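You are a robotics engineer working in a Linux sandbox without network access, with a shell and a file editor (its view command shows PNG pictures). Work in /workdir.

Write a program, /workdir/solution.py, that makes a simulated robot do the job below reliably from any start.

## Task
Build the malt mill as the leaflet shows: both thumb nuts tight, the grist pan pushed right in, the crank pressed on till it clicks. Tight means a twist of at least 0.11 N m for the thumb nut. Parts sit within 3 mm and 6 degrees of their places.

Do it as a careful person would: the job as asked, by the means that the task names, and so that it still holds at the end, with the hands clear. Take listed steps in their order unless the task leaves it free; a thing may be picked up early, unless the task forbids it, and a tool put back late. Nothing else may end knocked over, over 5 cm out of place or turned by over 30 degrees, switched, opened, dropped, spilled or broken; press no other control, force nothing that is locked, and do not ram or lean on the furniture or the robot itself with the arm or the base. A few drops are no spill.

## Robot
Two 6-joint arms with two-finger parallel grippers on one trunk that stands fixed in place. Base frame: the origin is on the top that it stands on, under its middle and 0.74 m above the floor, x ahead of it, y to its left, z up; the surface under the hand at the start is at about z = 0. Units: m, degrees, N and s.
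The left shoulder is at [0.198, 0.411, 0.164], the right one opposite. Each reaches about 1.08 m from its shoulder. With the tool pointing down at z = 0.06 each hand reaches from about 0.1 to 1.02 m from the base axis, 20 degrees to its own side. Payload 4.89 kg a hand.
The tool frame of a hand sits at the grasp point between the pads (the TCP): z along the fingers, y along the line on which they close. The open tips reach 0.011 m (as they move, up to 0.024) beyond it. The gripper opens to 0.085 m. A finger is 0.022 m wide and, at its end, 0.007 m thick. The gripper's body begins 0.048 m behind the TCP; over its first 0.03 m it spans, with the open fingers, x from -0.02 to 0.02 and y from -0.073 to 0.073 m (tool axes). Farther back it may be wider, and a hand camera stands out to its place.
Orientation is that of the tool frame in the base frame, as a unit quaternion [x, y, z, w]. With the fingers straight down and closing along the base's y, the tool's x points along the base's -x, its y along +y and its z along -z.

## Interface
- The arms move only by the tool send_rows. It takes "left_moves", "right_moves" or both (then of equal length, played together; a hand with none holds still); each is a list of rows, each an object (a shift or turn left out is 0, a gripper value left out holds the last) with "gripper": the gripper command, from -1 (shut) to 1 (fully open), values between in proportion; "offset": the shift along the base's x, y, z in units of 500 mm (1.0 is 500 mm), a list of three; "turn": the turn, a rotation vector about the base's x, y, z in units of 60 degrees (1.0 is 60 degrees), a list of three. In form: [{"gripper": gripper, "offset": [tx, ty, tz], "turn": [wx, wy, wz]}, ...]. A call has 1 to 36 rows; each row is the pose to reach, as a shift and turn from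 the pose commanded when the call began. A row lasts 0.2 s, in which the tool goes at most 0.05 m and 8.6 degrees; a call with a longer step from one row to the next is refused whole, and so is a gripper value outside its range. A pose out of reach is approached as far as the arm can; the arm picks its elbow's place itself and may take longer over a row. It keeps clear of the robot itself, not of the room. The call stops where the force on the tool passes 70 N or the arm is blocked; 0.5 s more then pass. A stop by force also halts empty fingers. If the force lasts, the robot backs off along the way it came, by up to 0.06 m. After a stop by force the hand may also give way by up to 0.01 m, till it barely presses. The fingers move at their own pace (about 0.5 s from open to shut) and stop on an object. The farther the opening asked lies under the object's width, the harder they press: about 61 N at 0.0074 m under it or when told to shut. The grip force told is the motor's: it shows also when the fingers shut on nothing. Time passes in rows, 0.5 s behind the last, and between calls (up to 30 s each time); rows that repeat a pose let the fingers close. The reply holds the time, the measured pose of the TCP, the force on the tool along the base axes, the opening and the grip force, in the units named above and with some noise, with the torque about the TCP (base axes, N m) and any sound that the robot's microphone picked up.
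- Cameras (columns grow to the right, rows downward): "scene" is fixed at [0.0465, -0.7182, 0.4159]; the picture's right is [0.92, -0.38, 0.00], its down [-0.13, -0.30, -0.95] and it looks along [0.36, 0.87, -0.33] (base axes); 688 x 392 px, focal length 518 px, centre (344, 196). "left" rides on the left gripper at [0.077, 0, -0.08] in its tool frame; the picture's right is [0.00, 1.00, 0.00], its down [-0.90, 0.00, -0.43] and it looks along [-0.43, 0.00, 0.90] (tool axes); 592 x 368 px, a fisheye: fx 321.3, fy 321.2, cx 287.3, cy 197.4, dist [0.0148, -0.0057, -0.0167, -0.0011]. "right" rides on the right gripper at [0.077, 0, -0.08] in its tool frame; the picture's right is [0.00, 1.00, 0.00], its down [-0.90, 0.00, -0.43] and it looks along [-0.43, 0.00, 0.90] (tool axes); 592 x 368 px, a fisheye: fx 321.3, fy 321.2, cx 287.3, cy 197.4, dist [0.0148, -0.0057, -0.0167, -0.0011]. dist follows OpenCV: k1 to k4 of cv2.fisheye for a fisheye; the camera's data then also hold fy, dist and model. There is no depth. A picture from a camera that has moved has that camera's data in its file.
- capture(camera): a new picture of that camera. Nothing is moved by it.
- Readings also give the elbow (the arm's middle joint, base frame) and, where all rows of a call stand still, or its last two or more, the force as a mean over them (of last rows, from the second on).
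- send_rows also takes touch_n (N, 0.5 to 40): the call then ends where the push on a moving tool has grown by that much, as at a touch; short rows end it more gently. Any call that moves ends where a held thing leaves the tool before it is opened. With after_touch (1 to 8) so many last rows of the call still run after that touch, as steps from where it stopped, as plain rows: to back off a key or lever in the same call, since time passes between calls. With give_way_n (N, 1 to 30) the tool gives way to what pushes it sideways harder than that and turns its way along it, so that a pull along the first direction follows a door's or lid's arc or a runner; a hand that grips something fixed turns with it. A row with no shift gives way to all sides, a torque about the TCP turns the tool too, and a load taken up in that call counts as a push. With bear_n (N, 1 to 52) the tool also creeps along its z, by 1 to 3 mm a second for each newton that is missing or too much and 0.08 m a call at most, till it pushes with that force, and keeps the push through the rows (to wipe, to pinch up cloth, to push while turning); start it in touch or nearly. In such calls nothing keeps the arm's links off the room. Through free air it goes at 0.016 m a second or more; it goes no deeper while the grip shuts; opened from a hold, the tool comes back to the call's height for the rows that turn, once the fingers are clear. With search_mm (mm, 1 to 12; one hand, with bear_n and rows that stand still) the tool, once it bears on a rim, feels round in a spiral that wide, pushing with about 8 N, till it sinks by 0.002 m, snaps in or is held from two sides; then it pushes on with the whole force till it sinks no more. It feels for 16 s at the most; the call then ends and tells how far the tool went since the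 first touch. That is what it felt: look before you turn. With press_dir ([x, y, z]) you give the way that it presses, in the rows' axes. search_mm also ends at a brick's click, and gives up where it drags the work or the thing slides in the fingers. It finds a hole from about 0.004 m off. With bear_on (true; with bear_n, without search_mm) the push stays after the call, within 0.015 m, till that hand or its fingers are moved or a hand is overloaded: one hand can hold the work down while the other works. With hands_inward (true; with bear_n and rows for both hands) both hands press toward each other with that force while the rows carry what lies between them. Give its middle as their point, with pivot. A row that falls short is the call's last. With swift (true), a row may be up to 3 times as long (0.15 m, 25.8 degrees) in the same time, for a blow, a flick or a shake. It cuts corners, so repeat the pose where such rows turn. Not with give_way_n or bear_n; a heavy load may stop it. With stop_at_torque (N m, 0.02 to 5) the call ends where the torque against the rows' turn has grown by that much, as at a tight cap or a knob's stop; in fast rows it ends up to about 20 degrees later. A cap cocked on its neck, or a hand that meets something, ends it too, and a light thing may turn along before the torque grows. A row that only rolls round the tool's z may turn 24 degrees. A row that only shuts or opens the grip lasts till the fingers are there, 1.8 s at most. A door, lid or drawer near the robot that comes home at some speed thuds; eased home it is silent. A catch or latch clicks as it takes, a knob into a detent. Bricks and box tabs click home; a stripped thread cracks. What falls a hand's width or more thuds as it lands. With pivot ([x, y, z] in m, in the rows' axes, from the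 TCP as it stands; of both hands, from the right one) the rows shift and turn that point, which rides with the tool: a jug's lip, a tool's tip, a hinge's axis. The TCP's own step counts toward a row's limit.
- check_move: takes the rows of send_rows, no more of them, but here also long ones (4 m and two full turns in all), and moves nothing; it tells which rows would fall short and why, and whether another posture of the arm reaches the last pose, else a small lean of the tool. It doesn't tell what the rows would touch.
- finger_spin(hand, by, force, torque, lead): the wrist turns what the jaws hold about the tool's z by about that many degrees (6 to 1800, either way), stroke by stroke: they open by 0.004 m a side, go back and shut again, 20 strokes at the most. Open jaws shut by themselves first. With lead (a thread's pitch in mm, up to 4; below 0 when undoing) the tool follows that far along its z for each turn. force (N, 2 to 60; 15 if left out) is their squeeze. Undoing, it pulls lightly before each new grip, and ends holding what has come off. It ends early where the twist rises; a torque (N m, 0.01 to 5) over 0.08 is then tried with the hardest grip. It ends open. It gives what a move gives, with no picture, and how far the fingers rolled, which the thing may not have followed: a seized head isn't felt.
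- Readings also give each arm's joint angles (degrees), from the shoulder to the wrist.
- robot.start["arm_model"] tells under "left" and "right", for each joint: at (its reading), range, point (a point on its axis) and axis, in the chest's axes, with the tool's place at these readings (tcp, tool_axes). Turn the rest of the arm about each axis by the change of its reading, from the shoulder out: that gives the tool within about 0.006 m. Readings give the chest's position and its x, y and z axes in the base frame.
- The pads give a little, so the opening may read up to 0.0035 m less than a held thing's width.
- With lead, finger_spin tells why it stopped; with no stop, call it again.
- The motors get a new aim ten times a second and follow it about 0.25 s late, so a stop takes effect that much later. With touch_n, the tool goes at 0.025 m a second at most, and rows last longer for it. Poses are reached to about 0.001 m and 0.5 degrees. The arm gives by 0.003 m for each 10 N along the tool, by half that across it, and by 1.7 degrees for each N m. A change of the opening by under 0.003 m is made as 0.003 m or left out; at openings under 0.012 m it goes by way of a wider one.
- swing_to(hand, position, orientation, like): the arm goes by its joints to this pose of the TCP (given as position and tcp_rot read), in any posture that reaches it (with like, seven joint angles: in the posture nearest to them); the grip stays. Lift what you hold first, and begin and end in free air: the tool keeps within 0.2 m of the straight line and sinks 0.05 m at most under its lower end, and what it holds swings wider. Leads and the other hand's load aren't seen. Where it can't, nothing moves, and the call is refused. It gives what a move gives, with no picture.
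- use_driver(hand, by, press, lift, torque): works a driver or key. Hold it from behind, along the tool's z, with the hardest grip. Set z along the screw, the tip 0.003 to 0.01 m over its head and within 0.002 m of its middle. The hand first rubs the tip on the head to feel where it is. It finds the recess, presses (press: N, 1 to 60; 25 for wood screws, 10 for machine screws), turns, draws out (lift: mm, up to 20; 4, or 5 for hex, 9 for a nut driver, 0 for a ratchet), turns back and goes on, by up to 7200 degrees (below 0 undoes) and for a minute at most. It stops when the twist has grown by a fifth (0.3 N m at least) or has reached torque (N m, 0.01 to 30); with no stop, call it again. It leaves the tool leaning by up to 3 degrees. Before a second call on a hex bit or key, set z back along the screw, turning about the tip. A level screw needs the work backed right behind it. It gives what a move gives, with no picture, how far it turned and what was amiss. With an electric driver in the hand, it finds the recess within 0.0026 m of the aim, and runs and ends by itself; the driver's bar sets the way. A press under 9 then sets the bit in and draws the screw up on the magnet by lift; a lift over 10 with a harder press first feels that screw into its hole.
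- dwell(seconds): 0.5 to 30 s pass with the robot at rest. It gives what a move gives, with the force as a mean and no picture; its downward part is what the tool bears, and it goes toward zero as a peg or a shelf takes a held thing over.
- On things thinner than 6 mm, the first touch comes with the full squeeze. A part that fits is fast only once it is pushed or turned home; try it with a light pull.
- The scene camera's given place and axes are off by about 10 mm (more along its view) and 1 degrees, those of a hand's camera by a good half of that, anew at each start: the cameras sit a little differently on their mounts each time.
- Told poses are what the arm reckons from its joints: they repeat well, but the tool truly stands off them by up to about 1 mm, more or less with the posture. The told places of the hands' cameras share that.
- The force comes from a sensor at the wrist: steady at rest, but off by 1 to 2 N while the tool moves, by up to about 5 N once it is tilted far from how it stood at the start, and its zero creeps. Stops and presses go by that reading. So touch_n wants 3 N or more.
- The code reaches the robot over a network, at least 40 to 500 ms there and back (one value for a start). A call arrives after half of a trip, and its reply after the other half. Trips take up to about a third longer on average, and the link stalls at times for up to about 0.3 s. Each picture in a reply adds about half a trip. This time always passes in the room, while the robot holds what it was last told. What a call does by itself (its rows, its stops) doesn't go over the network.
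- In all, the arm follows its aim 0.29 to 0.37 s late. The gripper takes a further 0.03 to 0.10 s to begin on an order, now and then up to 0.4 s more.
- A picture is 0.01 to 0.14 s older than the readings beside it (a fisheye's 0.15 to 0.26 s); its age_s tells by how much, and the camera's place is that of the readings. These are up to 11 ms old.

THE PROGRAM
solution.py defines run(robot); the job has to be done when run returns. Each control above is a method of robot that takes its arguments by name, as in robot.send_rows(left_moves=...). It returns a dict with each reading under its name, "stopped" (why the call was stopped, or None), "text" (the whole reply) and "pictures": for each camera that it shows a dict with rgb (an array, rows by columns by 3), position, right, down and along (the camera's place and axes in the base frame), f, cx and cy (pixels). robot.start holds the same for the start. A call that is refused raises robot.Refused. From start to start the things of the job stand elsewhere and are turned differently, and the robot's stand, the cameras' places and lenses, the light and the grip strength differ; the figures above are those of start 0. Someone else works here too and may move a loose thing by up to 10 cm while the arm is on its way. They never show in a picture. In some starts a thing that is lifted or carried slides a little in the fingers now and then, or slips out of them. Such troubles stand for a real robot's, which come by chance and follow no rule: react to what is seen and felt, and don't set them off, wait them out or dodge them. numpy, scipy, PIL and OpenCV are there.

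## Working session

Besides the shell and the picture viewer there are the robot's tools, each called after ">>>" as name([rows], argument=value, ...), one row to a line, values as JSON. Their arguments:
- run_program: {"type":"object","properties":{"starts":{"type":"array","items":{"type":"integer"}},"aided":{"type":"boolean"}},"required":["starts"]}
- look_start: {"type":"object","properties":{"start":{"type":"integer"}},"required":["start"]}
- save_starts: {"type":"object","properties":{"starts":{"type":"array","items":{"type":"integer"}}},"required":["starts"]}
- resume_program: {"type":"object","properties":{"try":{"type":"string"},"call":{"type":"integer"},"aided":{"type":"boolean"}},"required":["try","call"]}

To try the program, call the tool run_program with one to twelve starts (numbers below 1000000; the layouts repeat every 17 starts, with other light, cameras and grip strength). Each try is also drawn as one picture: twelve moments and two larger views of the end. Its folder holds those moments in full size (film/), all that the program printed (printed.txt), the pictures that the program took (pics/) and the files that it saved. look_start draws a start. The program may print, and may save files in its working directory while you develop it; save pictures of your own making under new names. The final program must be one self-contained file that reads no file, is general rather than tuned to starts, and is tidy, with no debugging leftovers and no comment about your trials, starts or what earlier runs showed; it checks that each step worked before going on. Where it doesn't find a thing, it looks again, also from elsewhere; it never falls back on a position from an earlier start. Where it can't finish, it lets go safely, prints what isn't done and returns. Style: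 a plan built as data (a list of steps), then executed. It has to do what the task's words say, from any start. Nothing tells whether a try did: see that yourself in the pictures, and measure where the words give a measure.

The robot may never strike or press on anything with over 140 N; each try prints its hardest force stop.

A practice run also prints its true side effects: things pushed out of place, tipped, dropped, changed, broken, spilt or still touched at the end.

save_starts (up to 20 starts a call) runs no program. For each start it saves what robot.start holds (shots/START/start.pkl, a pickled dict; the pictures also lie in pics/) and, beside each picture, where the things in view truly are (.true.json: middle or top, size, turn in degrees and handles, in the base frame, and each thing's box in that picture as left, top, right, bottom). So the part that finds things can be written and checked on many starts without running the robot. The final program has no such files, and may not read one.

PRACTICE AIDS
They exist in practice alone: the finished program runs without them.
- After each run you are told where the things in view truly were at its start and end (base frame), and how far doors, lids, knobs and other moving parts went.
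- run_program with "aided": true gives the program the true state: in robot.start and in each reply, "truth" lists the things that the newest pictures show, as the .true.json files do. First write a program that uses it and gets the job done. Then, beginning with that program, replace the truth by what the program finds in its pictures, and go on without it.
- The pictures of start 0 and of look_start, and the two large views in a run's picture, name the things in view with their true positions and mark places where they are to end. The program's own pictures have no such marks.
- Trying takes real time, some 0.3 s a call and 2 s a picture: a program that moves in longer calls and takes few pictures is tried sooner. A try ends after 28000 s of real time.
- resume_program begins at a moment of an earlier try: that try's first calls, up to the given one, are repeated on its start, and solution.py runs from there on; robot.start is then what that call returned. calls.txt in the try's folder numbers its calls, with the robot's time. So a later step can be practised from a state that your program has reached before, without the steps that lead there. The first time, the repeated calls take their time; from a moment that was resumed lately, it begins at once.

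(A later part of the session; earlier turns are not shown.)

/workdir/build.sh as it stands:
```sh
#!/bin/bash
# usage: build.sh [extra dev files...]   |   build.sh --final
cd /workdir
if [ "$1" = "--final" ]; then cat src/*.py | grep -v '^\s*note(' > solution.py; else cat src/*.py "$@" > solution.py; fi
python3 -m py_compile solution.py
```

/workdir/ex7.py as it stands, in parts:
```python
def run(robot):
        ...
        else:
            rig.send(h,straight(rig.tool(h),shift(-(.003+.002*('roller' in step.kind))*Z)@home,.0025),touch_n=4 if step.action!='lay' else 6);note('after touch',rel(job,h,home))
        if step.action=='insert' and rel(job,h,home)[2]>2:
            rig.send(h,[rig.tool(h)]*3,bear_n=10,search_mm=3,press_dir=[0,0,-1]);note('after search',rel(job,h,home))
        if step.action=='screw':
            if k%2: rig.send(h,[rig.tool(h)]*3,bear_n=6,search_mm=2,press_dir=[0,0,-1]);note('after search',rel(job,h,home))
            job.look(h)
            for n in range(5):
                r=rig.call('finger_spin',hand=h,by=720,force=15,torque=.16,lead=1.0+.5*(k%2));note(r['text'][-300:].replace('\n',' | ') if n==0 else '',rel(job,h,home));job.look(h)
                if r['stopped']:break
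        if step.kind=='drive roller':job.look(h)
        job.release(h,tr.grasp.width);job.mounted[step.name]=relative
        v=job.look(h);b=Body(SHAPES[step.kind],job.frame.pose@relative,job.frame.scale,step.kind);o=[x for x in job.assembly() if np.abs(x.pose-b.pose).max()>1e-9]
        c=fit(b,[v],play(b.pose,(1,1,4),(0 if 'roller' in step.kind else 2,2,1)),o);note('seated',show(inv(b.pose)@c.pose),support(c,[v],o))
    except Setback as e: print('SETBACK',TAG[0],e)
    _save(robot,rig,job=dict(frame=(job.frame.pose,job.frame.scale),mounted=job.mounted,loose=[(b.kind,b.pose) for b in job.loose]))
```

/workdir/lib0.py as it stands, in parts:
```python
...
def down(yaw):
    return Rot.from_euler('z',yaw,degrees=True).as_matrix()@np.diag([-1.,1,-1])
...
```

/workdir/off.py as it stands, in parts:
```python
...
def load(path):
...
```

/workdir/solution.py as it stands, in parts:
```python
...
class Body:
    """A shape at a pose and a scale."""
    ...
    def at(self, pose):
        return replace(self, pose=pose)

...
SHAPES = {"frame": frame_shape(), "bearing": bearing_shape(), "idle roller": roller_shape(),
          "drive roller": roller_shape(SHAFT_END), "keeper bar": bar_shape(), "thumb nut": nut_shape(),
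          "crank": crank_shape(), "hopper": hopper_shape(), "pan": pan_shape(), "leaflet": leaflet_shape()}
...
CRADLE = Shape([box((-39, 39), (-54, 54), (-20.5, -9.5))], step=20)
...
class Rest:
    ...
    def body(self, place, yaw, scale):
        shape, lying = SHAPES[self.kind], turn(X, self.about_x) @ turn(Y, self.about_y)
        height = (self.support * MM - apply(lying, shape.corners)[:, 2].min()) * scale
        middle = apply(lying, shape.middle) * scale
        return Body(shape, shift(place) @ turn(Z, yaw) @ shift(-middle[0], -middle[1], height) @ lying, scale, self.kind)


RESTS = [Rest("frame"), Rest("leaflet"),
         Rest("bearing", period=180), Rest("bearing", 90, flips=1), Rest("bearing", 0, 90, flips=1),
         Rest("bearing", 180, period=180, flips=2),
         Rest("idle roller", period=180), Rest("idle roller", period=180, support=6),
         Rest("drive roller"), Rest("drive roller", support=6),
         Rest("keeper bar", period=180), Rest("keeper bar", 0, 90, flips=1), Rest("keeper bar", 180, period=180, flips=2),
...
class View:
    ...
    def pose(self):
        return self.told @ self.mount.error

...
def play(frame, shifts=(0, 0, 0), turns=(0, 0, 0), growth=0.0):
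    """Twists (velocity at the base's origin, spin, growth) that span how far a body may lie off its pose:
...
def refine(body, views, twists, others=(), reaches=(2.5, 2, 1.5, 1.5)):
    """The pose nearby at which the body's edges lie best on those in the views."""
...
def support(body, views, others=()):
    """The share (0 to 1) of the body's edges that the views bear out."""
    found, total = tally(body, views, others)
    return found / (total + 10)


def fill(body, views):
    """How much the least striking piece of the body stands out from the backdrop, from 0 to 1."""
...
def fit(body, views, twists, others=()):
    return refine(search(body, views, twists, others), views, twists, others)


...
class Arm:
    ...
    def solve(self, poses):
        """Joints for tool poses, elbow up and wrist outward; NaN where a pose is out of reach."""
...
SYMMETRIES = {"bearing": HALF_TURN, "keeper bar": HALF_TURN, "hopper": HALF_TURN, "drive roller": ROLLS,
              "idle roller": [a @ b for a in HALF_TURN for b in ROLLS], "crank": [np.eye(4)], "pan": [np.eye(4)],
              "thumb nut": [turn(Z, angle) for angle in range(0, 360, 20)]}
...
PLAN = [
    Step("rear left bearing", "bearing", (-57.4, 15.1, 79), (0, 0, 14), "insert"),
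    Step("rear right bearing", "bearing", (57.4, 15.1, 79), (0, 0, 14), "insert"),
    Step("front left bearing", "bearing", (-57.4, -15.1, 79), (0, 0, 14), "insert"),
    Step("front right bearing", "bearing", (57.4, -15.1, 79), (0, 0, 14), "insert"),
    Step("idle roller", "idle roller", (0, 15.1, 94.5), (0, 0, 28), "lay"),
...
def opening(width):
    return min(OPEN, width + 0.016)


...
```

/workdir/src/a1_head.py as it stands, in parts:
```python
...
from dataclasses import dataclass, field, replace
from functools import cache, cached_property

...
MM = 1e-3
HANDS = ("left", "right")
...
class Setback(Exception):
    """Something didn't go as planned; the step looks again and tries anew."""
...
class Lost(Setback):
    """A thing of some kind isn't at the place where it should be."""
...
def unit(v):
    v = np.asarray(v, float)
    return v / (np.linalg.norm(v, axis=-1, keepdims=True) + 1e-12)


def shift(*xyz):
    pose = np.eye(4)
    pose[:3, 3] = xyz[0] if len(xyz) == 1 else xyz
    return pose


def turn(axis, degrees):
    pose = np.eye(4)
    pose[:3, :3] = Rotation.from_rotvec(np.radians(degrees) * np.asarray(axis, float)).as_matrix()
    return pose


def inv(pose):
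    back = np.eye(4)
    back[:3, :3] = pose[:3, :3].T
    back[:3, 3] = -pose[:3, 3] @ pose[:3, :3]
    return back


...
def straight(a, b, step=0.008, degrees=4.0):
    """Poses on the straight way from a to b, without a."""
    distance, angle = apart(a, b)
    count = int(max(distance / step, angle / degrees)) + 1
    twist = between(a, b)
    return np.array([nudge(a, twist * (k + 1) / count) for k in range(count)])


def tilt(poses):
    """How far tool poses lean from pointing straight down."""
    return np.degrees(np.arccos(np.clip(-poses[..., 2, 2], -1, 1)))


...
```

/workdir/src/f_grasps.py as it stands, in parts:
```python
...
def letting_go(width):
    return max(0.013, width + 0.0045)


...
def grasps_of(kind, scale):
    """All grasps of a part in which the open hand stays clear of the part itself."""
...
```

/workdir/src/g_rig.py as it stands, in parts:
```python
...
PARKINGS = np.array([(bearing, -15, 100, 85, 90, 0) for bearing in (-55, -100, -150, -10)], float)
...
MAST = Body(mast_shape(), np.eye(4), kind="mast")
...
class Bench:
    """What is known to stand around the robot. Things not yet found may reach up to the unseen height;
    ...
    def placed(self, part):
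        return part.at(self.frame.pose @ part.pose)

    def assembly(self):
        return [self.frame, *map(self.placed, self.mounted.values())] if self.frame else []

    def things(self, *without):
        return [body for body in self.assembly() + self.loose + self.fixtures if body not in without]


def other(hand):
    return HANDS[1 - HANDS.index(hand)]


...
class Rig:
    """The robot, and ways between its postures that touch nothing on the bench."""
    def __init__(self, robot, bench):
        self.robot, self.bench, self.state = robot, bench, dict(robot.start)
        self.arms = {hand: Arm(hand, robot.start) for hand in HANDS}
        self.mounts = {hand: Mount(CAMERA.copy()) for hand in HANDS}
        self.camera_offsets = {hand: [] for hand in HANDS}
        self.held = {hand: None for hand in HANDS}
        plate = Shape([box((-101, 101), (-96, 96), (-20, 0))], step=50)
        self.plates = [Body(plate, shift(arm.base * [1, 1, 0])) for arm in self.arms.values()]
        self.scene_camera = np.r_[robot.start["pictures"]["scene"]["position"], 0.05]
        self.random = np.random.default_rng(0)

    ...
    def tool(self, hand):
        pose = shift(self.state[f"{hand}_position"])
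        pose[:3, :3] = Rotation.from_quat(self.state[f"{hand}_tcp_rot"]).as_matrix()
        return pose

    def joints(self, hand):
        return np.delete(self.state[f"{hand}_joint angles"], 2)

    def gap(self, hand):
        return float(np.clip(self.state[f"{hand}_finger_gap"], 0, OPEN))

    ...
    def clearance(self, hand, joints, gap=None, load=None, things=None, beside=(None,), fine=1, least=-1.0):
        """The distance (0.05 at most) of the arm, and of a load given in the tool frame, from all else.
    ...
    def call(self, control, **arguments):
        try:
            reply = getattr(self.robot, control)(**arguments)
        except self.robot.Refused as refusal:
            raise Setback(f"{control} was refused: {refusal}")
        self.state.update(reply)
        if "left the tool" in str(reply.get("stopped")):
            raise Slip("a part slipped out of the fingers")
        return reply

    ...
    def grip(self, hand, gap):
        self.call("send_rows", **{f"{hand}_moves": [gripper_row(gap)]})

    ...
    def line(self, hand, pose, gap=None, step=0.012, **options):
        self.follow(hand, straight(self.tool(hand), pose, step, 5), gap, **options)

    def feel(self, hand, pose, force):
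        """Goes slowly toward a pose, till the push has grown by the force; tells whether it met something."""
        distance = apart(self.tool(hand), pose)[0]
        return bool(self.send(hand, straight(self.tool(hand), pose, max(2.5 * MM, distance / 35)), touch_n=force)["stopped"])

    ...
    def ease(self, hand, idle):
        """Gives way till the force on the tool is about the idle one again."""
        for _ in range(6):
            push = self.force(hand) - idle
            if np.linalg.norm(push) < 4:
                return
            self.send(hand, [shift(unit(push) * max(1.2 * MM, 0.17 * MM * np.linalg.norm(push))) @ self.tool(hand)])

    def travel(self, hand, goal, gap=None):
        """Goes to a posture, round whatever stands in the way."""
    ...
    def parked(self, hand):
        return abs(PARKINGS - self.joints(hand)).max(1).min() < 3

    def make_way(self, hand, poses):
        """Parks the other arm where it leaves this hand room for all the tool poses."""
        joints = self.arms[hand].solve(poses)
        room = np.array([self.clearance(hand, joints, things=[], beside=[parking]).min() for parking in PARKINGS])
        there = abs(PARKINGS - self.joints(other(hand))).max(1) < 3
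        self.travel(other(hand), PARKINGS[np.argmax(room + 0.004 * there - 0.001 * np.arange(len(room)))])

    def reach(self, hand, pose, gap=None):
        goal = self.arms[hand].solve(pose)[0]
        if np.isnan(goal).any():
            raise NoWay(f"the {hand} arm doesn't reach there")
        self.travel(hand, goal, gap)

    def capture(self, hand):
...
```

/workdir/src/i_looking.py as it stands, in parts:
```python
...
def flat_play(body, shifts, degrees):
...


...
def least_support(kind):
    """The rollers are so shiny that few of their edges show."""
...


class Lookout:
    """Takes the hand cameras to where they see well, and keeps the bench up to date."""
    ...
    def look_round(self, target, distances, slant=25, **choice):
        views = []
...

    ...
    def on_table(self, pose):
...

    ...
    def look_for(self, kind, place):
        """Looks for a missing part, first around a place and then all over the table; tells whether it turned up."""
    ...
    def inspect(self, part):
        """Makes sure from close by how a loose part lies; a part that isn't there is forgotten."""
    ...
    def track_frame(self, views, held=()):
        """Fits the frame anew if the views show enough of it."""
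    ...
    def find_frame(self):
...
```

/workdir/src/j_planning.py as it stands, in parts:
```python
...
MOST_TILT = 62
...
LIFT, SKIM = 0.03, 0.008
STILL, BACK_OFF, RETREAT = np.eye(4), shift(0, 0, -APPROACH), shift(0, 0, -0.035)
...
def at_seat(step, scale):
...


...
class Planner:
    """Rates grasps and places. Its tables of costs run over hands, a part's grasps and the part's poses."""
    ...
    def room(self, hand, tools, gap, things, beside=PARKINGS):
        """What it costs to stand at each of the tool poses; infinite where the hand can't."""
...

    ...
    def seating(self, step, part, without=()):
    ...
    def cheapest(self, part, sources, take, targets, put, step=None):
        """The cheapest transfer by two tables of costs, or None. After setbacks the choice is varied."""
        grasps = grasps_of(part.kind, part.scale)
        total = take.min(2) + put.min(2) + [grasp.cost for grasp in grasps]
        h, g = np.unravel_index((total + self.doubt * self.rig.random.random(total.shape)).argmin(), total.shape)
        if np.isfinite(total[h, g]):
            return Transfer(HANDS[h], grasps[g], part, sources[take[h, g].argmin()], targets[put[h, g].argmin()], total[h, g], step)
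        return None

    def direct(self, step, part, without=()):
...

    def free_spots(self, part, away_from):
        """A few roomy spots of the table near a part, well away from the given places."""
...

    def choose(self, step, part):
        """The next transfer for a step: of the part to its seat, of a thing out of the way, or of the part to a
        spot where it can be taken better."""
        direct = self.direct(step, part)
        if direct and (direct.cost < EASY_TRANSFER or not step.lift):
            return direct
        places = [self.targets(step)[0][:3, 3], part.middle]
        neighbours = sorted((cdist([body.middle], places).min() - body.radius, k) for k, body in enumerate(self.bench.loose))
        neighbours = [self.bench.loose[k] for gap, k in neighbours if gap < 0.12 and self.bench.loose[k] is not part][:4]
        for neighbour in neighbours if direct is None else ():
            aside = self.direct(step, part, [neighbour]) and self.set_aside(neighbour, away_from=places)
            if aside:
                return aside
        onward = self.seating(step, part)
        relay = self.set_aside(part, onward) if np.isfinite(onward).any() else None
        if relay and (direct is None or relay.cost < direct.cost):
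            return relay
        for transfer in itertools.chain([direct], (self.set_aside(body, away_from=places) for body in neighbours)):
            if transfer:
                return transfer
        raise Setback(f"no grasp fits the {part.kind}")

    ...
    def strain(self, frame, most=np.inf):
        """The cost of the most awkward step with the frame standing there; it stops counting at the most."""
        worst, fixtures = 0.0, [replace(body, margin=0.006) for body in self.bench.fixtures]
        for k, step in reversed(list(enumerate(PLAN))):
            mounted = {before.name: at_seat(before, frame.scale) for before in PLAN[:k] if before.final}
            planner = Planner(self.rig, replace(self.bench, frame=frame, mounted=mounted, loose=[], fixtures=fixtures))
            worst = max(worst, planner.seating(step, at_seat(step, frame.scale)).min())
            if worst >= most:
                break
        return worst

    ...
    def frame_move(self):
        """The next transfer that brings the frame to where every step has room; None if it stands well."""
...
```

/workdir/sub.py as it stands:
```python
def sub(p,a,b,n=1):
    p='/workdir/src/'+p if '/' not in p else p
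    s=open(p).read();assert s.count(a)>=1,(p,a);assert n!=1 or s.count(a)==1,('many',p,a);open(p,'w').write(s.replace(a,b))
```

```bash
cd /workdir && python3 - <<'E'
from sub import sub
sub('j_planning.py','''            worst = max(worst, planner.seating(step, at_seat(step, frame.scale)).min())
''','''            costs = planner.seating(step, at_seat(step, frame.scale))
            tools = np.array([grasp.tool for grasp in grasps_of(step.kind, frame.scale)])
            for rest in RESTS:
                if rest.kind == step.kind and not rest.flips:
                    worst = max(worst, costs[:, tilt(rest.body((0, 0, 0), 0, 1.0).pose @ tools) < MOST_TILT].min())
''')
sub('g_rig.py','''        self.state.update(reply)
''','''        self.state.update(reply)
        self.heard += str(reply.get("heard") or "")
''')
sub('g_rig.py','''        self.held = {hand: None for hand in HANDS}
''','''        self.held = {hand: None for hand in HANDS}
        self.heard = ""
''')
E
cat > src/k_job.py <<'E'


# ---------------------------------------------------------------- the job

TRIES = 12
SEATED = 2.5 * MM
NUT_TORQUE, NUT_PITCH = 0.16, 1.0


class Job:
    def __init__(self, robot):
        self.bench = Bench()
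        self.rig = Rig(robot, self.bench)
        self.lookout, self.planner = Lookout(self.rig), Planner(self.rig, self.bench)

    def persist(self, name, attempt):
        """Repeats an attempt till it says that it is done; tells whether it came to that."""
        self.planner.doubt, setback = 0.0, None
        for _ in range(TRIES):
            try:
                note("==", name, checkpoint(self, name, setback))
                if setback:
                    self.recover(setback)
                    setback = None
                if attempt():
                    return True
            except Setback as trouble:
                print(f"{name}: {trouble}")
                note("SETBACK", trouble)
                setback = trouble
                self.planner.doubt += 0.5
        return False

    def recover(self, setback):
        """Gets the hands clear and empty, and finds again what was lost."""
        for hand in HANDS:
            if self.rig.held[hand]:
                self.put_down_anywhere(hand)
            self.get_clear(hand)
        if isinstance(setback, Lost) and setback.kind == "frame":
            self.lookout.find_frame()
        elif isinstance(setback, Lost):
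            self.lookout.look_for(setback.kind, setback.place)

    def get_clear(self, hand):
        """Draws a hand that stands close to something straight back or up, whichever leaves more room."""
        rig, here = self.rig, self.rig.tool(hand)
        if rig.clearance(hand, rig.joints(hand))[0] < 0.01:
            ways = [straight(here, pose) for pose in (here @ RETREAT, shift(0, 0, LIFT) @ here)]
            rig.line(hand, max(ways, key=lambda way: rig.clearance(hand, rig.arms[hand].solve(way)).sum())[-1], touch_n=10)

    def finish(self):
        for hand in HANDS:
            try:
                if self.rig.held[hand]:
                    self.put_down_anywhere(hand)
                self.get_clear(hand)
                if not self.rig.parked(hand):
                    self.rig.travel(hand, PARKINGS[0])
            except Setback as trouble:
                print(f"The {hand} arm stays where it is: {trouble}")

    # -------- what an attempt does

    def survey(self):
        self.lookout.survey()
        return True

    def place_frame(self):
        transfer = self.planner.frame_move()
        if transfer is None:
            return True
        if transfer.part is self.bench.frame:
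            self.slide_frame(transfer)
        else:
            self.lookout.inspect(transfer.part)
            self.move(self.planner.frame_move())
        return False

    def advance(self, step):
        """Makes the next transfer that a step needs; tells whether the step is done."""
        bench, planner = self.bench, self.planner
        parts = [part for part in bench.loose if part.kind == step.kind]
        if not parts:
            raise Lost(f"no {step.kind} is in sight", step.kind, bench.frame.middle)
        if len(parts) > 1:
            parts.sort(key=lambda part: getattr(planner.direct(step, part), "cost", np.inf))
        self.lookout.inspect(parts[0])
        transfer = planner.choose(step, parts[0])
        if transfer.part is not parts[0]:
            self.lookout.inspect(transfer.part)
            transfer = planner.choose(step, parts[0])
        self.move(transfer)
        return transfer.step is not None

    def move(self, transfer):
        step, hand = transfer.step, transfer.hand
        note("transfer", transfer.part.kind, hand, step and step.name, transfer.cost, "tilt", tilt(transfer.source @ transfer.grasp.tool), tilt(transfer.target @ transfer.grasp.tool))
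        try:
            self.take(transfer, step.lift * MM if step else LIFT)
            if step:
                self.mount(transfer)
            else:
                self.put_down(hand, transfer.target)
        except Slip as slip:
            self.rig.held[hand] = None
            raise Lost(str(slip), transfer.part.kind, self.rig.tool(hand)[:3, 3])

    # -------- taking and putting down

    def grasp(self, transfer):
        """Closes the hand on a part after a last look at it, and gives the part as it sits in the tool's frame."""
        rig, hand, part, grasp = self.rig, transfer.hand, transfer.part, transfer.grasp
        others, seen = self.bench.things(part), part.at(transfer.source)
        goal = seen.pose @ grasp.tool
        rig.make_way(hand, [goal, goal @ BACK_OFF, transfer.target @ grasp.tool])
        rig.reach(hand, goal @ BACK_OFF, opening(grasp.width))
        view = rig.capture(hand)
        seen = fit(seen, [view], flat_play(seen, 3, 0 if part.kind == "thumb nut" and seen.pose[2, 2] > 0.9 else 3), others)
        note("seen", show(inv(transfer.source) @ seen.pose), support(seen, [view], others), fill(seen, [view]))
        if support(seen, [view], others) < 0.7 * least_support(part.kind):
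            raise Setback(f"the {part.kind} doesn't lie as it did")
        goal = seen.pose @ grasp.tool
        rig.line(hand, goal @ RETREAT)
        try:
            rig.line(hand, goal, step=0.005, touch_n=7)
            rig.grip(hand, 0)
            if abs(rig.gap(hand) - grasp.width) > 3.5 * MM:
                raise Setback(f"the fingers didn't close on the {part.kind} as they should")
        except Setback:
            rig.grip(hand, opening(grasp.width))
            rig.line(hand, rig.tool(hand) @ BACK_OFF)
            raise
        view = rig.capture(hand)
        seen = refine(seen, [view], flat_play(seen, 1, 2), others)
        note("held", show(grasp.tool @ inv(view.tool) @ seen.pose), support(seen, [view], others), "gap", rig.gap(hand) * 1e3, grasp.width * 1e3)
        return seen.at(inv(view.tool) @ seen.pose)

    def take(self, transfer, lift):
        rig, hand = self.rig, transfer.hand
        rig.held[hand] = self.grasp(transfer)
        self.bench.loose.remove(transfer.part)
        if lift:
            rig.line(hand, shift(0, 0, lift) @ rig.tool(hand), step=0.008)

    def let_go(self, hand, gap=None):
        """Opens the hand and draws it back; gives the part where it was let go."""
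        rig = self.rig
        part, rig.held[hand] = rig.held[hand].at(rig.tool(hand) @ rig.held[hand].pose), None
        rig.grip(hand, gap or letting_go(rig.gap(hand)))
        rig.line(hand, rig.tool(hand) @ RETREAT, step=0.008)
        return part

    def put_down(self, hand, target):
        rig = self.rig
        rig.reach(hand, shift(0, 0, LIFT) @ target @ inv(rig.held[hand].pose))
        self.watch_load(hand, rig.capture(hand))
        goal, idle = target @ inv(rig.held[hand].pose), rig.force(hand)
        rig.line(hand, shift(0, 0, 0.012) @ goal)
        rig.feel(hand, shift(0, 0, -0.003) @ goal, 3)
        rig.ease(hand, idle)
        part = self.let_go(hand, opening(rig.gap(hand)))
        self.bench.loose.append(part.at(shift(0, 0, target[2, 3] - part.pose[2, 3]) @ part.pose))

    def put_down_anywhere(self, hand):
        rig, part = self.rig, self.rig.held[hand]
        try:
            self.put_down(hand, self.planner.resting_place(hand, part))
        except Slip:
            rig.held[hand] = None

    def slide_frame(self, transfer):
        rig, hand, frame = self.rig, transfer.hand, self.bench.frame
        held = self.grasp(transfer)
        goal = transfer.target @ inv(held.pose)
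        try:
            rig.line(hand, shift(0, 0, SKIM) @ rig.tool(hand), step=0.003)
            rig.line(hand, shift(0, 0, SKIM) @ goal, step=0.008, touch_n=12)
        finally:
            rig.feel(hand, shift(0, 0, -2 * SKIM) @ rig.tool(hand), 12)
            frame.pose = self.lookout.on_table(rig.tool(hand) @ held.pose @ inv(transfer.source) @ frame.pose)
            rig.grip(hand, opening(held.scale * transfer.grasp.width))
            rig.line(hand, rig.tool(hand) @ BACK_OFF)
        self.lookout.find_frame()

    def watch_load(self, hand, view):
        """Follows a part that has slid in the fingers; gives it as it stands in the view."""
        held = self.rig.held[hand].at(view.tool @ self.rig.held[hand].pose)
        still = refine(held, [view], play(view.tool, (0.2, 0.2, 0.2), (0.3, 0.3, 0.3)))
        slid = fit(held, [view], play(view.tool, (4, 0.2, 7), (0.3, 10, 0.3)))
        note("load", show(inv(view.tool) @ slid.pose @ inv(held.pose) @ view.tool), support(held, [view]), support(still, [view]), support(slid, [view]))
        if support(slid, [view]) > 1.4 * support(still, [view]):
            held = slid
            self.rig.held[hand] = held.at(inv(view.tool) @ held.pose)
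        return held

    # -------- mounting

    def mount(self, transfer):
        """Brings the held part to its entry, lets the step's action put it home, and checks that it is there."""
        rig, bench, step, hand = self.rig, self.bench, transfer.step, transfer.hand
        seated = at_seat(step, bench.frame.scale)
        turned = seated.pose.copy()
        turned[:3, :3] = bench.frame.pose[:3, :3].T @ transfer.target[:3, :3]

        def home():
            """The tool's pose with the part in its seat, after a new look at the part and the frame."""
            view = rig.capture(hand)
            self.lookout.track_frame([view], [self.watch_load(hand, view)])
            return bench.frame.pose @ turned @ inv(rig.held[hand].pose)

        entry = shift(self.planner.entry(step))
        if step.lift:
            rig.reach(hand, shift(0, 0, step.lift * MM) @ entry @ bench.frame.pose @ turned @ inv(rig.held[hand].pose))
            rig.line(hand, shift(0, 0, 0.006) @ entry @ home(), step=0.008)
        getattr(self, step.action)(step, hand, home)
        self.check(step, hand, seated)

    def short_of(self, hand, goal, direction):
        note("off", (self.bench.frame.pose[:3, :3].T @ (self.rig.tool(hand) - goal)[:3, 3] * 1e3).round(2))
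        return (goal - self.rig.tool(hand))[:3, 3] @ direction

    def lead_in(self, step, hand, home, enough, push=10):
        """Feels the part in from its entry till it is short of its seat by no more than enough; gives the goal
        and the idle force. Where it stands on a rim, the hand searches for the hole, or backs off and looks again."""
        rig = self.rig
        for _ in range(3):
            goal, entry = home(), self.planner.entry(step)
            rig.line(hand, shift(entry) @ goal)
            idle, inward = rig.force(hand), -unit(entry)
            rig.feel(hand, shift(0.004 * inward) @ goal, 5)
            if self.short_of(hand, goal, inward) > enough:
                rig.press(hand, inward, push, search_mm=3)
            if self.short_of(hand, goal, inward) <= enough:
                return goal, idle
            rig.ease(hand, idle)
            rig.line(hand, shift(entry - 0.006 * inward) @ goal, step=0.005)
        raise Setback("it doesn't go in")

    def insert(self, step, hand, home):
        _, idle = self.lead_in(step, hand, home, SEATED + step.drop * MM)
        self.rig.ease(hand, idle)
        self.let_go(hand)

    def screw(self, step, hand, home):
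        rig = self.rig
        goal, idle = self.lead_in(step, hand, home, 8.5 * MM, 6)
        rig.press(hand, -Z, 6, search_mm=2)
        rig.ease(hand, idle)
        nut, rig.held[hand] = rig.held[hand], None
        for _ in range(12):
            reply = rig.call("finger_spin", hand=hand, by=360, force=15, torque=NUT_TORQUE, lead=NUT_PITCH)
            if reply["stopped"]:
                break
        short = self.short_of(hand, goal, -Z)
        rig.line(hand, rig.tool(hand) @ RETREAT, step=0.008)
        if "torque" not in str(reply["stopped"]):
            self.bench.loose.append(nut.at(shift(0, 0, 0.005) @ goal @ nut.pose))
            raise Setback(f"the nut didn't come tight: {reply['stopped'] or 'it keeps turning'}")

    def press(self, step, hand, home):
        """Presses the crank on till it clicks, while the other hand backs the frame."""
        rig, helper = self.rig, other(hand)
        inward, goal = -unit(self.planner.entry(step)), home()
        cost, backstop = self.planner.backstop(hand, goal)
        if not np.isfinite(cost):
            raise Setback("the other hand can't back the frame")
        rig.reach(helper, shift(0.012 * inward) @ backstop, 0.0)
        try:
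            rig.feel(helper, shift(-0.016 * inward) @ backstop, 4)
            rig.heard = ""
            goal, idle = self.lead_in(step, hand, home, 8 * MM, 8)
            for force in (8, 14, 20, 27, 35, 43, 52):
                if "snap" not in rig.heard and "click" not in rig.heard:
                    rig.press(hand, inward, force)
            self.short_of(hand, goal, inward)
            rig.ease(hand, idle)
            if "snap" not in rig.heard and "click" not in rig.heard:
                rig.line(hand, shift(self.planner.entry(step) - 0.006 * inward) @ goal, step=0.005)
                raise Setback("the crank didn't click")
        finally:
            rig.line(helper, shift(0.025 * inward) @ rig.tool(helper))
        self.let_go(hand, 0.02)
        rig.call("dwell", seconds=4)

    def slide(self, step, hand, home):
        """Slides the pan in just above the frame's base, as far as it goes, and sets it down."""
        rig, goal, entry = self.rig, home(), self.planner.entry(step)
        inward, raised = self.bench.frame.pose[:3, 1], shift(0, 0, entry[2])
        rig.line(hand, shift(entry) @ goal)
        idle = rig.force(hand)
        for force in (4, 8):
            rig.feel(hand, shift(0.005 * step.final * inward) @ raised @ goal, force)
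            if self.short_of(hand, goal, inward) < SEATED:
                break
        else:
            rig.line(hand, shift(entry) @ goal, step=0.008)
            if not step.lift:
                self.bench.loose.append(self.let_go(hand))
            raise Setback("the pan doesn't go in")
        rig.ease(hand, idle)
        rig.feel(hand, shift(0, 0, -2 * entry[2]) @ rig.tool(hand), 3)
        rig.ease(hand, idle)
        self.let_go(hand)

    def check(self, step, hand, seated):
        """Looks whether the part sits in its place, from more sides if that is in doubt."""
        bench, lookout = self.bench, self.lookout
        views = [self.rig.capture(hand)]
        for more in ((), (0.2, 0.2)):
            views += lookout.look_round(bench.placed(seated).middle, more, 35, subjects=bench.assembly())
            lookout.track_frame(views, [bench.placed(seated)])
            seen, share = lookout.seated(bench.placed(seated), views)
            off = np.linalg.norm(seen.middle - bench.placed(seated).middle)
            if share > least_support(step.kind) and off < SEATED:
                break
        else:
            note("NOT SEATED")
        if step.final:
            bench.mounted[step.name] = seated
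        else:
            bench.loose.append(seen)


def run(robot):
    job = Job(robot)
    tasks = [("finding the parts", job.survey), ("making room round the frame", job.place_frame)]
    tasks += [(step.name, partial(job.advance, step)) for step in PLAN]
    undone = list(itertools.dropwhile(lambda task: job.persist(*task), tasks))
    job.finish()
    print("Not done: " + ", ".join(name for name, _ in undone) if undone else "The malt mill is built.")
E
python3 - <<'E'
from sub import sub
sub('a1_head.py','import cache, cached_property','import cache, cached_property, partial')
sub('j_planning.py','''    def choose(self, step, part):''','''    def resting_place(self, hand, held):
        """A pose on a free spot of the table in which a hand can put down what it holds."""
        part = held.at(self.rig.tool(hand) @ held.pose)
        poses = np.array([rest.body(spot, yaw, part.scale).pose @ symmetry
                          for spot in self.free_spots(part, ()) for rest in RESTS if rest.kind == part.kind and not rest.support
                          for yaw in range(0, 360, 45) for symmetry in SYMMETRIES[part.kind]]).reshape(-1, 4, 4)
        tools = poses @ inv(held.pose)
        costs = sum(self.room(hand, way, opening(self.rig.gap(hand)), self.bench.things())
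                    for way in (tools, tools @ RETREAT, shift(0, 0, LIFT) @ tools)) + 9 * (1 - poses[:, 2, 2])
        if not np.isfinite(costs).any():
            raise Setback(f"there is no place to put the {part.kind} down")
        return poses[costs.argmin()]

    def choose(self, step, part):''')
E
cat > dev_log.py <<'E'


import pickle, time, traceback
LOG=[];TRACE=[];CHECK=[];T0=time.time();NCALL=[0]
def show(T): return np.r_[(T[:3,3]*1000).round(2),Rotation.from_matrix(T[:3,:3]).as_euler('xyz',degrees=True).round(2)].tolist()
KNOWN=('position','tcp_rot','contact_force','ft_torque','finger_gap','gripper_force','joint angles','elbow','mean force','chest','joints allow','arm_model','pictures','truth')
def _fmt(x):
    if isinstance(x,(float,np.floating,np.ndarray)): return str(np.round(x,3).tolist())
    if isinstance(x,(list,tuple)): return '['+','.join(_fmt(y) for y in x)+']'
    return str(x)
def note(*a): TRACE.append('   # '+' '.join(map(_fmt,a)))
def _plain(b): return None if b is None else (b.kind,b.pose.copy(),b.scale)
def _body(p): return None if p is None else MAST if p[0]=='mast' else Body(CRADLE if p[0]=='cradle' else SHAPES[p[0]],p[1].copy(),p[2],p[0])
def dump(job):
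    b=job.bench
    return dict(table=b.table,unseen=b.unseen,wall=b.wall,area=None if b.area is None else (np.packbits(b.area),b.area.shape),frame=_plain(b.frame),mounted={k:_plain(v) for k,v in b.mounted.items()},loose=[_plain(x) for x in b.loose],fixtures=[_plain(x) for x in b.fixtures],held={h:_plain(x) for h,x in job.rig.held.items()},mounts={h:(m.told.copy(),m.error.copy(),dict(m.backdrops)) for h,m in job.rig.mounts.items()})
def restore(bench,rig,c):
    bench.table,bench.unseen,bench.wall=c['table'],c['unseen'],c['wall']
    if c['area']: bench.area=np.unpackbits(c['area'][0])[:np.prod(c['area'][1])].reshape(c['area'][1])>0
    bench.frame=_body(c['frame']);bench.mounted={k:_body(v) for k,v in c['mounted'].items()};bench.loose=list(map(_body,c['loose']));bench.fixtures=list(map(_body,c['fixtures']))
    for h,(t,e,bd) in c['mounts'].items(): m=rig.mounts[h];m.told,m.error,m.backdrops=t.copy(),e.copy(),dict(bd);rig.held[h]=_body(c['held'][h])
def checkpoint(job,name,setback=None):
    CHECK.append(dict(dump(job),name=name,call=NCALL[0],setback=setback and (type(setback).__name__,str(setback),getattr(setback,'kind',None),getattr(setback,'place',None))));TAG[0]=name
    return f'cp{len(CHECK)-1} call {NCALL[0]} real {time.time()-T0:.0f}'
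def _wrap(job):
    rig=job.rig;inner=rig.call
    def call(control,**a):
        try: rep=inner(control,**a)
        except Slip: rep=dict(rig.state);TRACE.append('SLIP');record(control,a,rep);raise
        record(control,a,rep);return rep
    def record(control,a,rep):
        NCALL[0]+=1;n=NCALL[0]
        if control=='capture':
            pic=dict(rep['pictures'][a['camera']]);pic['png']=cv2.imencode('.png',pic.pop('rgb'))[1].tobytes()
            LOG.append(dict(cam=a['camera'],pic=pic,tag=TAG[0],state={k:v for k,v in rig.state.items() if k not in('pictures','truth','text','arm_model')},truth=rep.get('truth'),job=dict(dump(job),area=None)))
            TRACE.append(f"{n} capture {a['camera']} [{len(LOG)-1}]")
        else:
            hs=[h for h in HANDS if h+'_moves' in a or a.get('hand')==h] or HANDS
            o={k:(len(v) if k.endswith('moves') else np.round(v,3).tolist() if isinstance(v,(list,float)) else v) for k,v in a.items()}
            x={k:v for k,v in rep.items() if not any(w in k for w in KNOWN) and k not in('t','text','stopped')}
            TRACE.append(f"{n} t{rep['t']} {control if control!='send_rows' else ''} {o} "+' '.join(f"{(np.array(rep[h+'_position'])*1e3).round(1).tolist()} F{rep[h+'_contact_force']} gap{rep[h+'_finger_gap']*1e3:.1f} g{rep[h+'_gripper_force']}" for h in hs)+(f" STOP {rep['stopped'][:110]}" if rep['stopped'] and not x else '')+(f' {x}' if x else ''))
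    rig.call=call
TAG=[''];JOBS=[]
def _save(robot):
    pickle.dump(dict(start={k:v for k,v in robot.start.items()},log=LOG,check=CHECK,end=dump(JOBS[0])),open('log.pkl','wb'))
    open('trace.txt','w').write('\n'.join(TRACE)+'\n');print('real %.0f'%(time.time()-T0))
def truth_bodies(truth,s=None):
    out=[]
    if s is None: s=[t for t in truth if t['name']=='mill frame'][0]['size'][0]/.1553
    for t in truth:
        n=t['name'];c=np.array(t['centre']);y=t['yaw'];foot=t['foot_top_z'][0]
        k={'mill frame':'frame','bronze bearing':'bearing','malt hopper':'hopper','grist pan':'pan','mill crank':'crank'}.get(n,n)
        if k not in SHAPES: continue
        T=shift(c[0],c[1],foot)@turn(Z,y);sc=s
        if k=='pan':T=T@shift(0,.0108*s,0)
        if 'roller' in k:T=shift(c)@turn(Z,y-90)@shift(-.013*s*(k[0]=='d'),0,0)
        if k=='crank':T=shift(c)@turn(Z,y-90)@shift(-.0366*s,-.033*s,0)@turn(X,90)
        if k=='leaflet':sc=t['size'][0]/.430;T=T@shift(0,-.0996*sc,0)
        out.append(Body(SHAPES[k],T,sc,k))
    return out
E
cat > dev_run.py <<'E'
_run,_init,_persist=run,Job.__init__,Job.persist
RESUME=None;UNTIL=None
def _new(self,robot):
    if RESUME:
        D=pickle.load(open(f'/workdir/runs/{RESUME[0]}/log.pkl','rb'));st=dict(D['start']);st.update({k:v for k,v in robot.start.items() if k!='pictures'});robot.start=st
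    _init(self,robot);_wrap(self);JOBS.append(self)
    if RESUME:
        c=D['check'][RESUME[1]];restore(self.bench,self.rig,c);self.skip=c['name'];self.pending=c['setback'];NCALL[0]=c['call'];self.rig.call('dwell',seconds=.5)
def _pers(self,name,attempt):
    if getattr(self,'skip',name)!=name: return True
    self.__dict__.pop('skip',None);p=self.__dict__.pop('pending',None)
    if name==UNTIL: return False
    if p:
        todo=[Lost(*p[1:]) if p[0]=='Lost' else Setback(p[1])]
        def again():
            if todo: raise todo.pop()
            return attempt()
        return _persist(self,name,again)
    return _persist(self,name,attempt)
Job.__init__,Job.persist=_new,_pers
def run(robot):
    try: _run(robot)
    except Exception: print(traceback.format_exc()[-1500:])
    _save(robot)
E
cat > dev.sh <<'E'
#!/bin/bash
# dev.sh ['python lines, e.g. RESUME=("012_start4",5);UNTIL="crank"']
cd /workdir; echo "$1" > /tmp/dev_opts.py; ./build.sh dev_log.py dev_run.py /tmp/dev_opts.py
E
chmod +x dev.sh; ./dev.sh 'UNTIL="rear left bearing"'; echo 'src/*.py
!src' >/dev/null; printf 'runs\nshots\nv\npics\nstart0\n*.pkl\n__pycache__\n' > .gitignore; git add -A >/dev/null 2>&1; git -c user.name=r -c user.email=r@x commit -qm "planner, lookout, job draft"; python3 -m pyflakes solution.py 2>/dev/null | head
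```

```text
bash: git: command not found
```

>>> run_program(starts=[3,7,9,14], aided=true)

```text
start 3: the program ran to its end; ended at 485 s after 161 calls; force stops 0; side effects: none; picture: runs/012_start3/film.png
truly, at the start (base frame, m): mill frame middle [0.175, -0.01, 0.063], turned -81.0 degrees; bronze bearing middle [0.407, 0.102, 0.014], turned 31.0 degrees; bronze bearing middle [0.088, 0.186, 0.014], turned 67.0 degrees; bronze bearing middle [0.276, 0.126, 0.014], turned 4.0 degrees; bronze bearing middle [0.315, 0.378, 0.014], turned -136.0 degrees; drive roller middle [0.366, -0.1, 0.018], turned 0.0 degrees; idle roller middle [0.437, -0.087, 0.018], turned 180.0 degrees; keeper bar middle [0.45, 0.045, 0.007], turned 22.0 degrees; keeper bar middle [0.299, 0.266, 0.007], turned 150.0 degrees; malt hopper middle [0.428, 0.241, 0.049], turned 152.0 degrees; grist pan middle [0.405, 0.446, 0.018], turned 18.0 degrees; thumb nut middle [0.117, -0.177, 0.005], turned -147.0 degrees; thumb nut middle [0.227, -0.175, 0.005], turned 84.0 degrees; mill crank middle [0.262, -0.306, 0.008], turned 40.0 degrees; leaflet middle [0.62, -0.323, 0.126], turned -92.0 degrees; roller cradle middle [0.402, -0.087, 0.002], turned -90.0 degrees
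truly, at the end (base frame, m): mill frame middle [0.218, -0.042, 0.063], turned -62.0 degrees; bronze bearing middle [0.407, 0.102, 0.014], turned 31.0 degrees; bronze bearing middle [0.088, 0.186, 0.014], turned 67.0 degrees; bronze bearing middle [0.276, 0.126, 0.014], turned 4.0 degrees; bronze bearing middle [0.315, 0.378, 0.014], turned -136.0 degrees; drive roller middle [0.366, -0.1, 0.017], turned 0.0 degrees; idle roller middle [0.437, -0.087, 0.018], turned 180.0 degrees; keeper bar middle [0.45, 0.045, 0.007], turned 22.0 degrees; keeper bar middle [0.299, 0.266, 0.007], turned 150.0 degrees; malt hopper middle [0.428, 0.241, 0.049], turned 152.0 degrees; grist pan middle [0.405, 0.446, 0.018], turned 18.0 degrees; thumb nut middle [0.117, -0.177, 0.005], turned -147.0 degrees; thumb nut middle [0.227, -0.175, 0.005], turned 84.0 degrees; mill crank middle [0.262, -0.306, 0.008], turned 40.0 degrees
making room round the frame: the left arm didn't get through: stopped in row 5 (left hand): the force on the tool changed by as much as was asked; the commanded pose now lies on the row's line, as far along as the tool got
making room round the frame: the frame doesn't lie as it did
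making room round the frame: the frame doesn't lie as it did
making room round the frame: the frame doesn't lie as it did
making room round the frame: the left arm didn't get through: stopped in row 3 (left hand): the force on the tool changed by as much as was asked; the commanded pose now lies on the row's line, as far along as the tool got
Not done: rear left bearing, rear right bearing, front left bearing, front right bearing, idle roller, drive roller, left keeper bar, right keeper bar, left thumb nut, right thumb nut, crank, hopper, grist pan into the frame's mouth, grist pan right in
real 451

start 7: the program ran to its end; ended at 366 s after 115 calls; force stops 0; side effects: none; picture: runs/012_start7/film.png
truly, at the start (base frame, m): mill frame middle [0.093, -0.141, 0.055], turned 91.0 degrees; bronze bearing middle [0.237, -0.196, 0.009], turned 132.0 degrees; bronze bearing middle [0.38, -0.068, 0.009], turned -132.0 degrees; bronze bearing middle [0.173, 0.019, 0.009], turned 57.0 degrees; bronze bearing middle [0.227, -0.135, 0.009], turned 43.0 degrees; drive roller middle [0.318, -0.324, 0.012], turned 23.0 degrees; idle roller middle [0.374, -0.286, 0.012], turned -157.0 degrees; keeper bar middle [0.271, 0.247, 0.003], turned 130.0 degrees; keeper bar middle [0.33, -0.128, 0.003], turned -158.0 degrees; malt hopper middle [0.37, 0.045, 0.042], turned -74.0 degrees; grist pan middle [0.498, 0.224, 0.013], turned -43.0 degrees; thumb nut middle [0.153, -0.291, 0.001], turned -18.0 degrees; thumb nut middle [0.042, -0.288, 0.001], turned 32.0 degrees; mill crank middle [0.254, -0.529, 0.003], turned 21.0 degrees; leaflet middle [0.558, -0.365, 0.132], turned -84.0 degrees; roller cradle middle [0.343, -0.299, -0.002], turned -67.0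 degrees
truly, at the end (base frame, m): mill frame middle [0.119, -0.167, 0.055], turned 107.0 degrees; bronze bearing middle [0.237, -0.196, 0.009], turned 132.0 degrees; bronze bearing middle [0.38, -0.068, 0.009], turned -132.0 degrees; bronze bearing middle [0.173, 0.019, 0.009], turned 57.0 degrees; bronze bearing middle [0.227, -0.135, 0.009], turned 43.0 degrees; drive roller middle [0.318, -0.324, 0.012], turned 23.0 degrees; idle roller middle [0.374, -0.286, 0.012], turned -157.0 degrees; keeper bar middle [0.271, 0.247, 0.003], turned 130.0 degrees; keeper bar middle [0.33, -0.128, 0.003], turned -158.0 degrees; malt hopper middle [0.37, 0.045, 0.042], turned -74.0 degrees; grist pan middle [0.498, 0.224, 0.013], turned -43.0 degrees; thumb nut middle [0.153, -0.291, 0.001], turned -18.0 degrees; thumb nut middle [0.042, -0.288, 0.001], turned 32.0 degrees; mill crank middle [0.254, -0.529, 0.003], turned 21.0 degrees
Not done: rear left bearing, rear right bearing, front left bearing, front right bearing, idle roller, drive roller, left keeper bar, right keeper bar, left thumb nut, right thumb nut, crank, hopper, grist pan into the frame's mouth, grist pan right in
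real 394

start 9: the program ran to its end; ended at 485 s after 145 calls; force stops 0; side effects: none; picture: runs/012_start9/film.png
truly, at the start (base frame, m): mill frame middle [0.263, -0.158, 0.063], turned -86.0 degrees; bronze bearing middle [0.07, 0.049, 0.015], turned -74.0 degrees; bronze bearing middle [0.3, -0.014, 0.015], turned -126.0 degrees; bronze bearing middle [0.244, 0.068, 0.015], turned -121.0 degrees; bronze bearing middle [0.188, 0.018, 0.015], turned -125.0 degrees; drive roller middle [0.285, -0.397, 0.019], turned 11.0 degrees; idle roller middle [0.349, -0.37, 0.019], turned -169.0 degrees; keeper bar middle [0.362, 0.284, 0.009], turned 21.0 degrees; keeper bar middle [0.169, 0.196, 0.009], turned -132.0 degrees; malt hopper middle [0.41, -0.013, 0.05], turned -175.0 degrees; grist pan middle [0.366, 0.152, 0.019], turned -139.0 degrees; thumb nut middle [0.163, -0.346, 0.007], turned -22.0 degrees; thumb nut middle [0.151, -0.301, 0.007], turned 172.0 degrees; mill crank middle [0.165, -0.503, 0.009], turned -25.0 degrees; leaflet middle [0.528, -0.414, 0.138], turned -84.0 degrees; roller cradle middle [0.316, -0.377, 0.004], turned -79.0 degrees
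truly, at the end (base frame, m): mill frame middle [0.263, -0.159, 0.063], turned -101.0 degrees; bronze bearing middle [0.07, 0.049, 0.015], turned -74.0 degrees; bronze bearing middle [0.3, -0.014, 0.015], turned -126.0 degrees; bronze bearing middle [0.244, 0.068, 0.015], turned -121.0 degrees; bronze bearing middle [0.188, 0.018, 0.015], turned -125.0 degrees; drive roller middle [0.285, -0.397, 0.019], turned 11.0 degrees; idle roller middle [0.349, -0.37, 0.019], turned -169.0 degrees; keeper bar middle [0.362, 0.284, 0.009], turned 21.0 degrees; keeper bar middle [0.169, 0.196, 0.009], turned -132.0 degrees; malt hopper middle [0.41, -0.013, 0.05], turned -175.0 degrees; grist pan middle [0.366, 0.152, 0.019], turned -139.0 degrees; thumb nut middle [0.163, -0.346, 0.007], turned -22.0 degrees; thumb nut middle [0.151, -0.301, 0.007], turned 172.0 degrees; mill crank middle [0.165, -0.503, 0.009], turned -25.0 degrees
Not done: rear left bearing, rear right bearing, front left bearing, front right bearing, idle roller, drive roller, left keeper bar, right keeper bar, left thumb nut, right thumb nut, crank, hopper, grist pan into the frame's mouth, grist pan right in
real 472

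start 14: the program ran to its end; ended at 339 s after 110 calls; force stops 0; side effects: none; picture: runs/012_start14/film.png
truly, at the start (base frame, m): mill frame middle [0.353, 0.153, 0.061], turned 97.0 degrees; bronze bearing middle [0.255, 0.351, 0.016], turned 98.0 degrees; bronze bearing middle [0.208, 0.21, 0.016], turned -11.0 degrees; bronze bearing middle [0.032, 0.124, 0.016], turned 52.0 degrees; bronze bearing middle [0.211, 0.158, 0.016], turned -12.0 degrees; drive roller middle [0.287, -0.05, 0.019], turned -27.0 degrees; idle roller middle [0.35, -0.069, 0.019], turned 153.0 degrees; keeper bar middle [0.007, 0.313, 0.01], turned -81.0 degrees; keeper bar middle [0.098, 0.269, 0.01], turned 137.0 degrees; malt hopper middle [0.355, 0.374, 0.049], turned 90.0 degrees; grist pan middle [0.1, 0.571, 0.019], turned 79.0 degrees; thumb nut middle [0.221, 0.091, 0.008], turned 86.0 degrees; thumb nut middle [0.147, -0.045, 0.008], turned -121.0 degrees; mill crank middle [0.079, -0.105, 0.01], turned 2.0 degrees; leaflet middle [0.549, -0.144, 0.125], turned -81.0 degrees; roller cradle middle [0.321, -0.054, 0.005], turned -117.0 degrees
truly, at the end (base frame, m): mill frame middle [0.352, 0.154, 0.061], turned 111.0 degrees; bronze bearing middle [0.255, 0.351, 0.016], turned 98.0 degrees; bronze bearing middle [0.208, 0.21, 0.016], turned -11.0 degrees; bronze bearing middle [0.032, 0.124, 0.016], turned 52.0 degrees; bronze bearing middle [0.211, 0.158, 0.016], turned -12.0 degrees; drive roller middle [0.287, -0.05, 0.019], turned -27.0 degrees; idle roller middle [0.35, -0.069, 0.019], turned 153.0 degrees; keeper bar middle [0.007, 0.313, 0.01], turned -81.0 degrees; keeper bar middle [0.098, 0.269, 0.01], turned 137.0 degrees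; malt hopper middle [0.355, 0.374, 0.049], turned 90.0 degrees; grist pan middle [0.1, 0.571, 0.019], turned 79.0 degrees; thumb nut middle [0.221, 0.091, 0.008], turned 86.0 degrees; thumb nut middle [0.147, -0.045, 0.008], turned -121.0 degrees; mill crank middle [0.079, -0.105, 0.01], turned 2.0 degrees
Not done: rear left bearing, rear right bearing, front left bearing, front right bearing, idle roller, drive roller, left keeper bar, right keeper bar, left thumb nut, right thumb nut, crank, hopper, grist pan into the frame's mouth, grist pan right in
real 352
```

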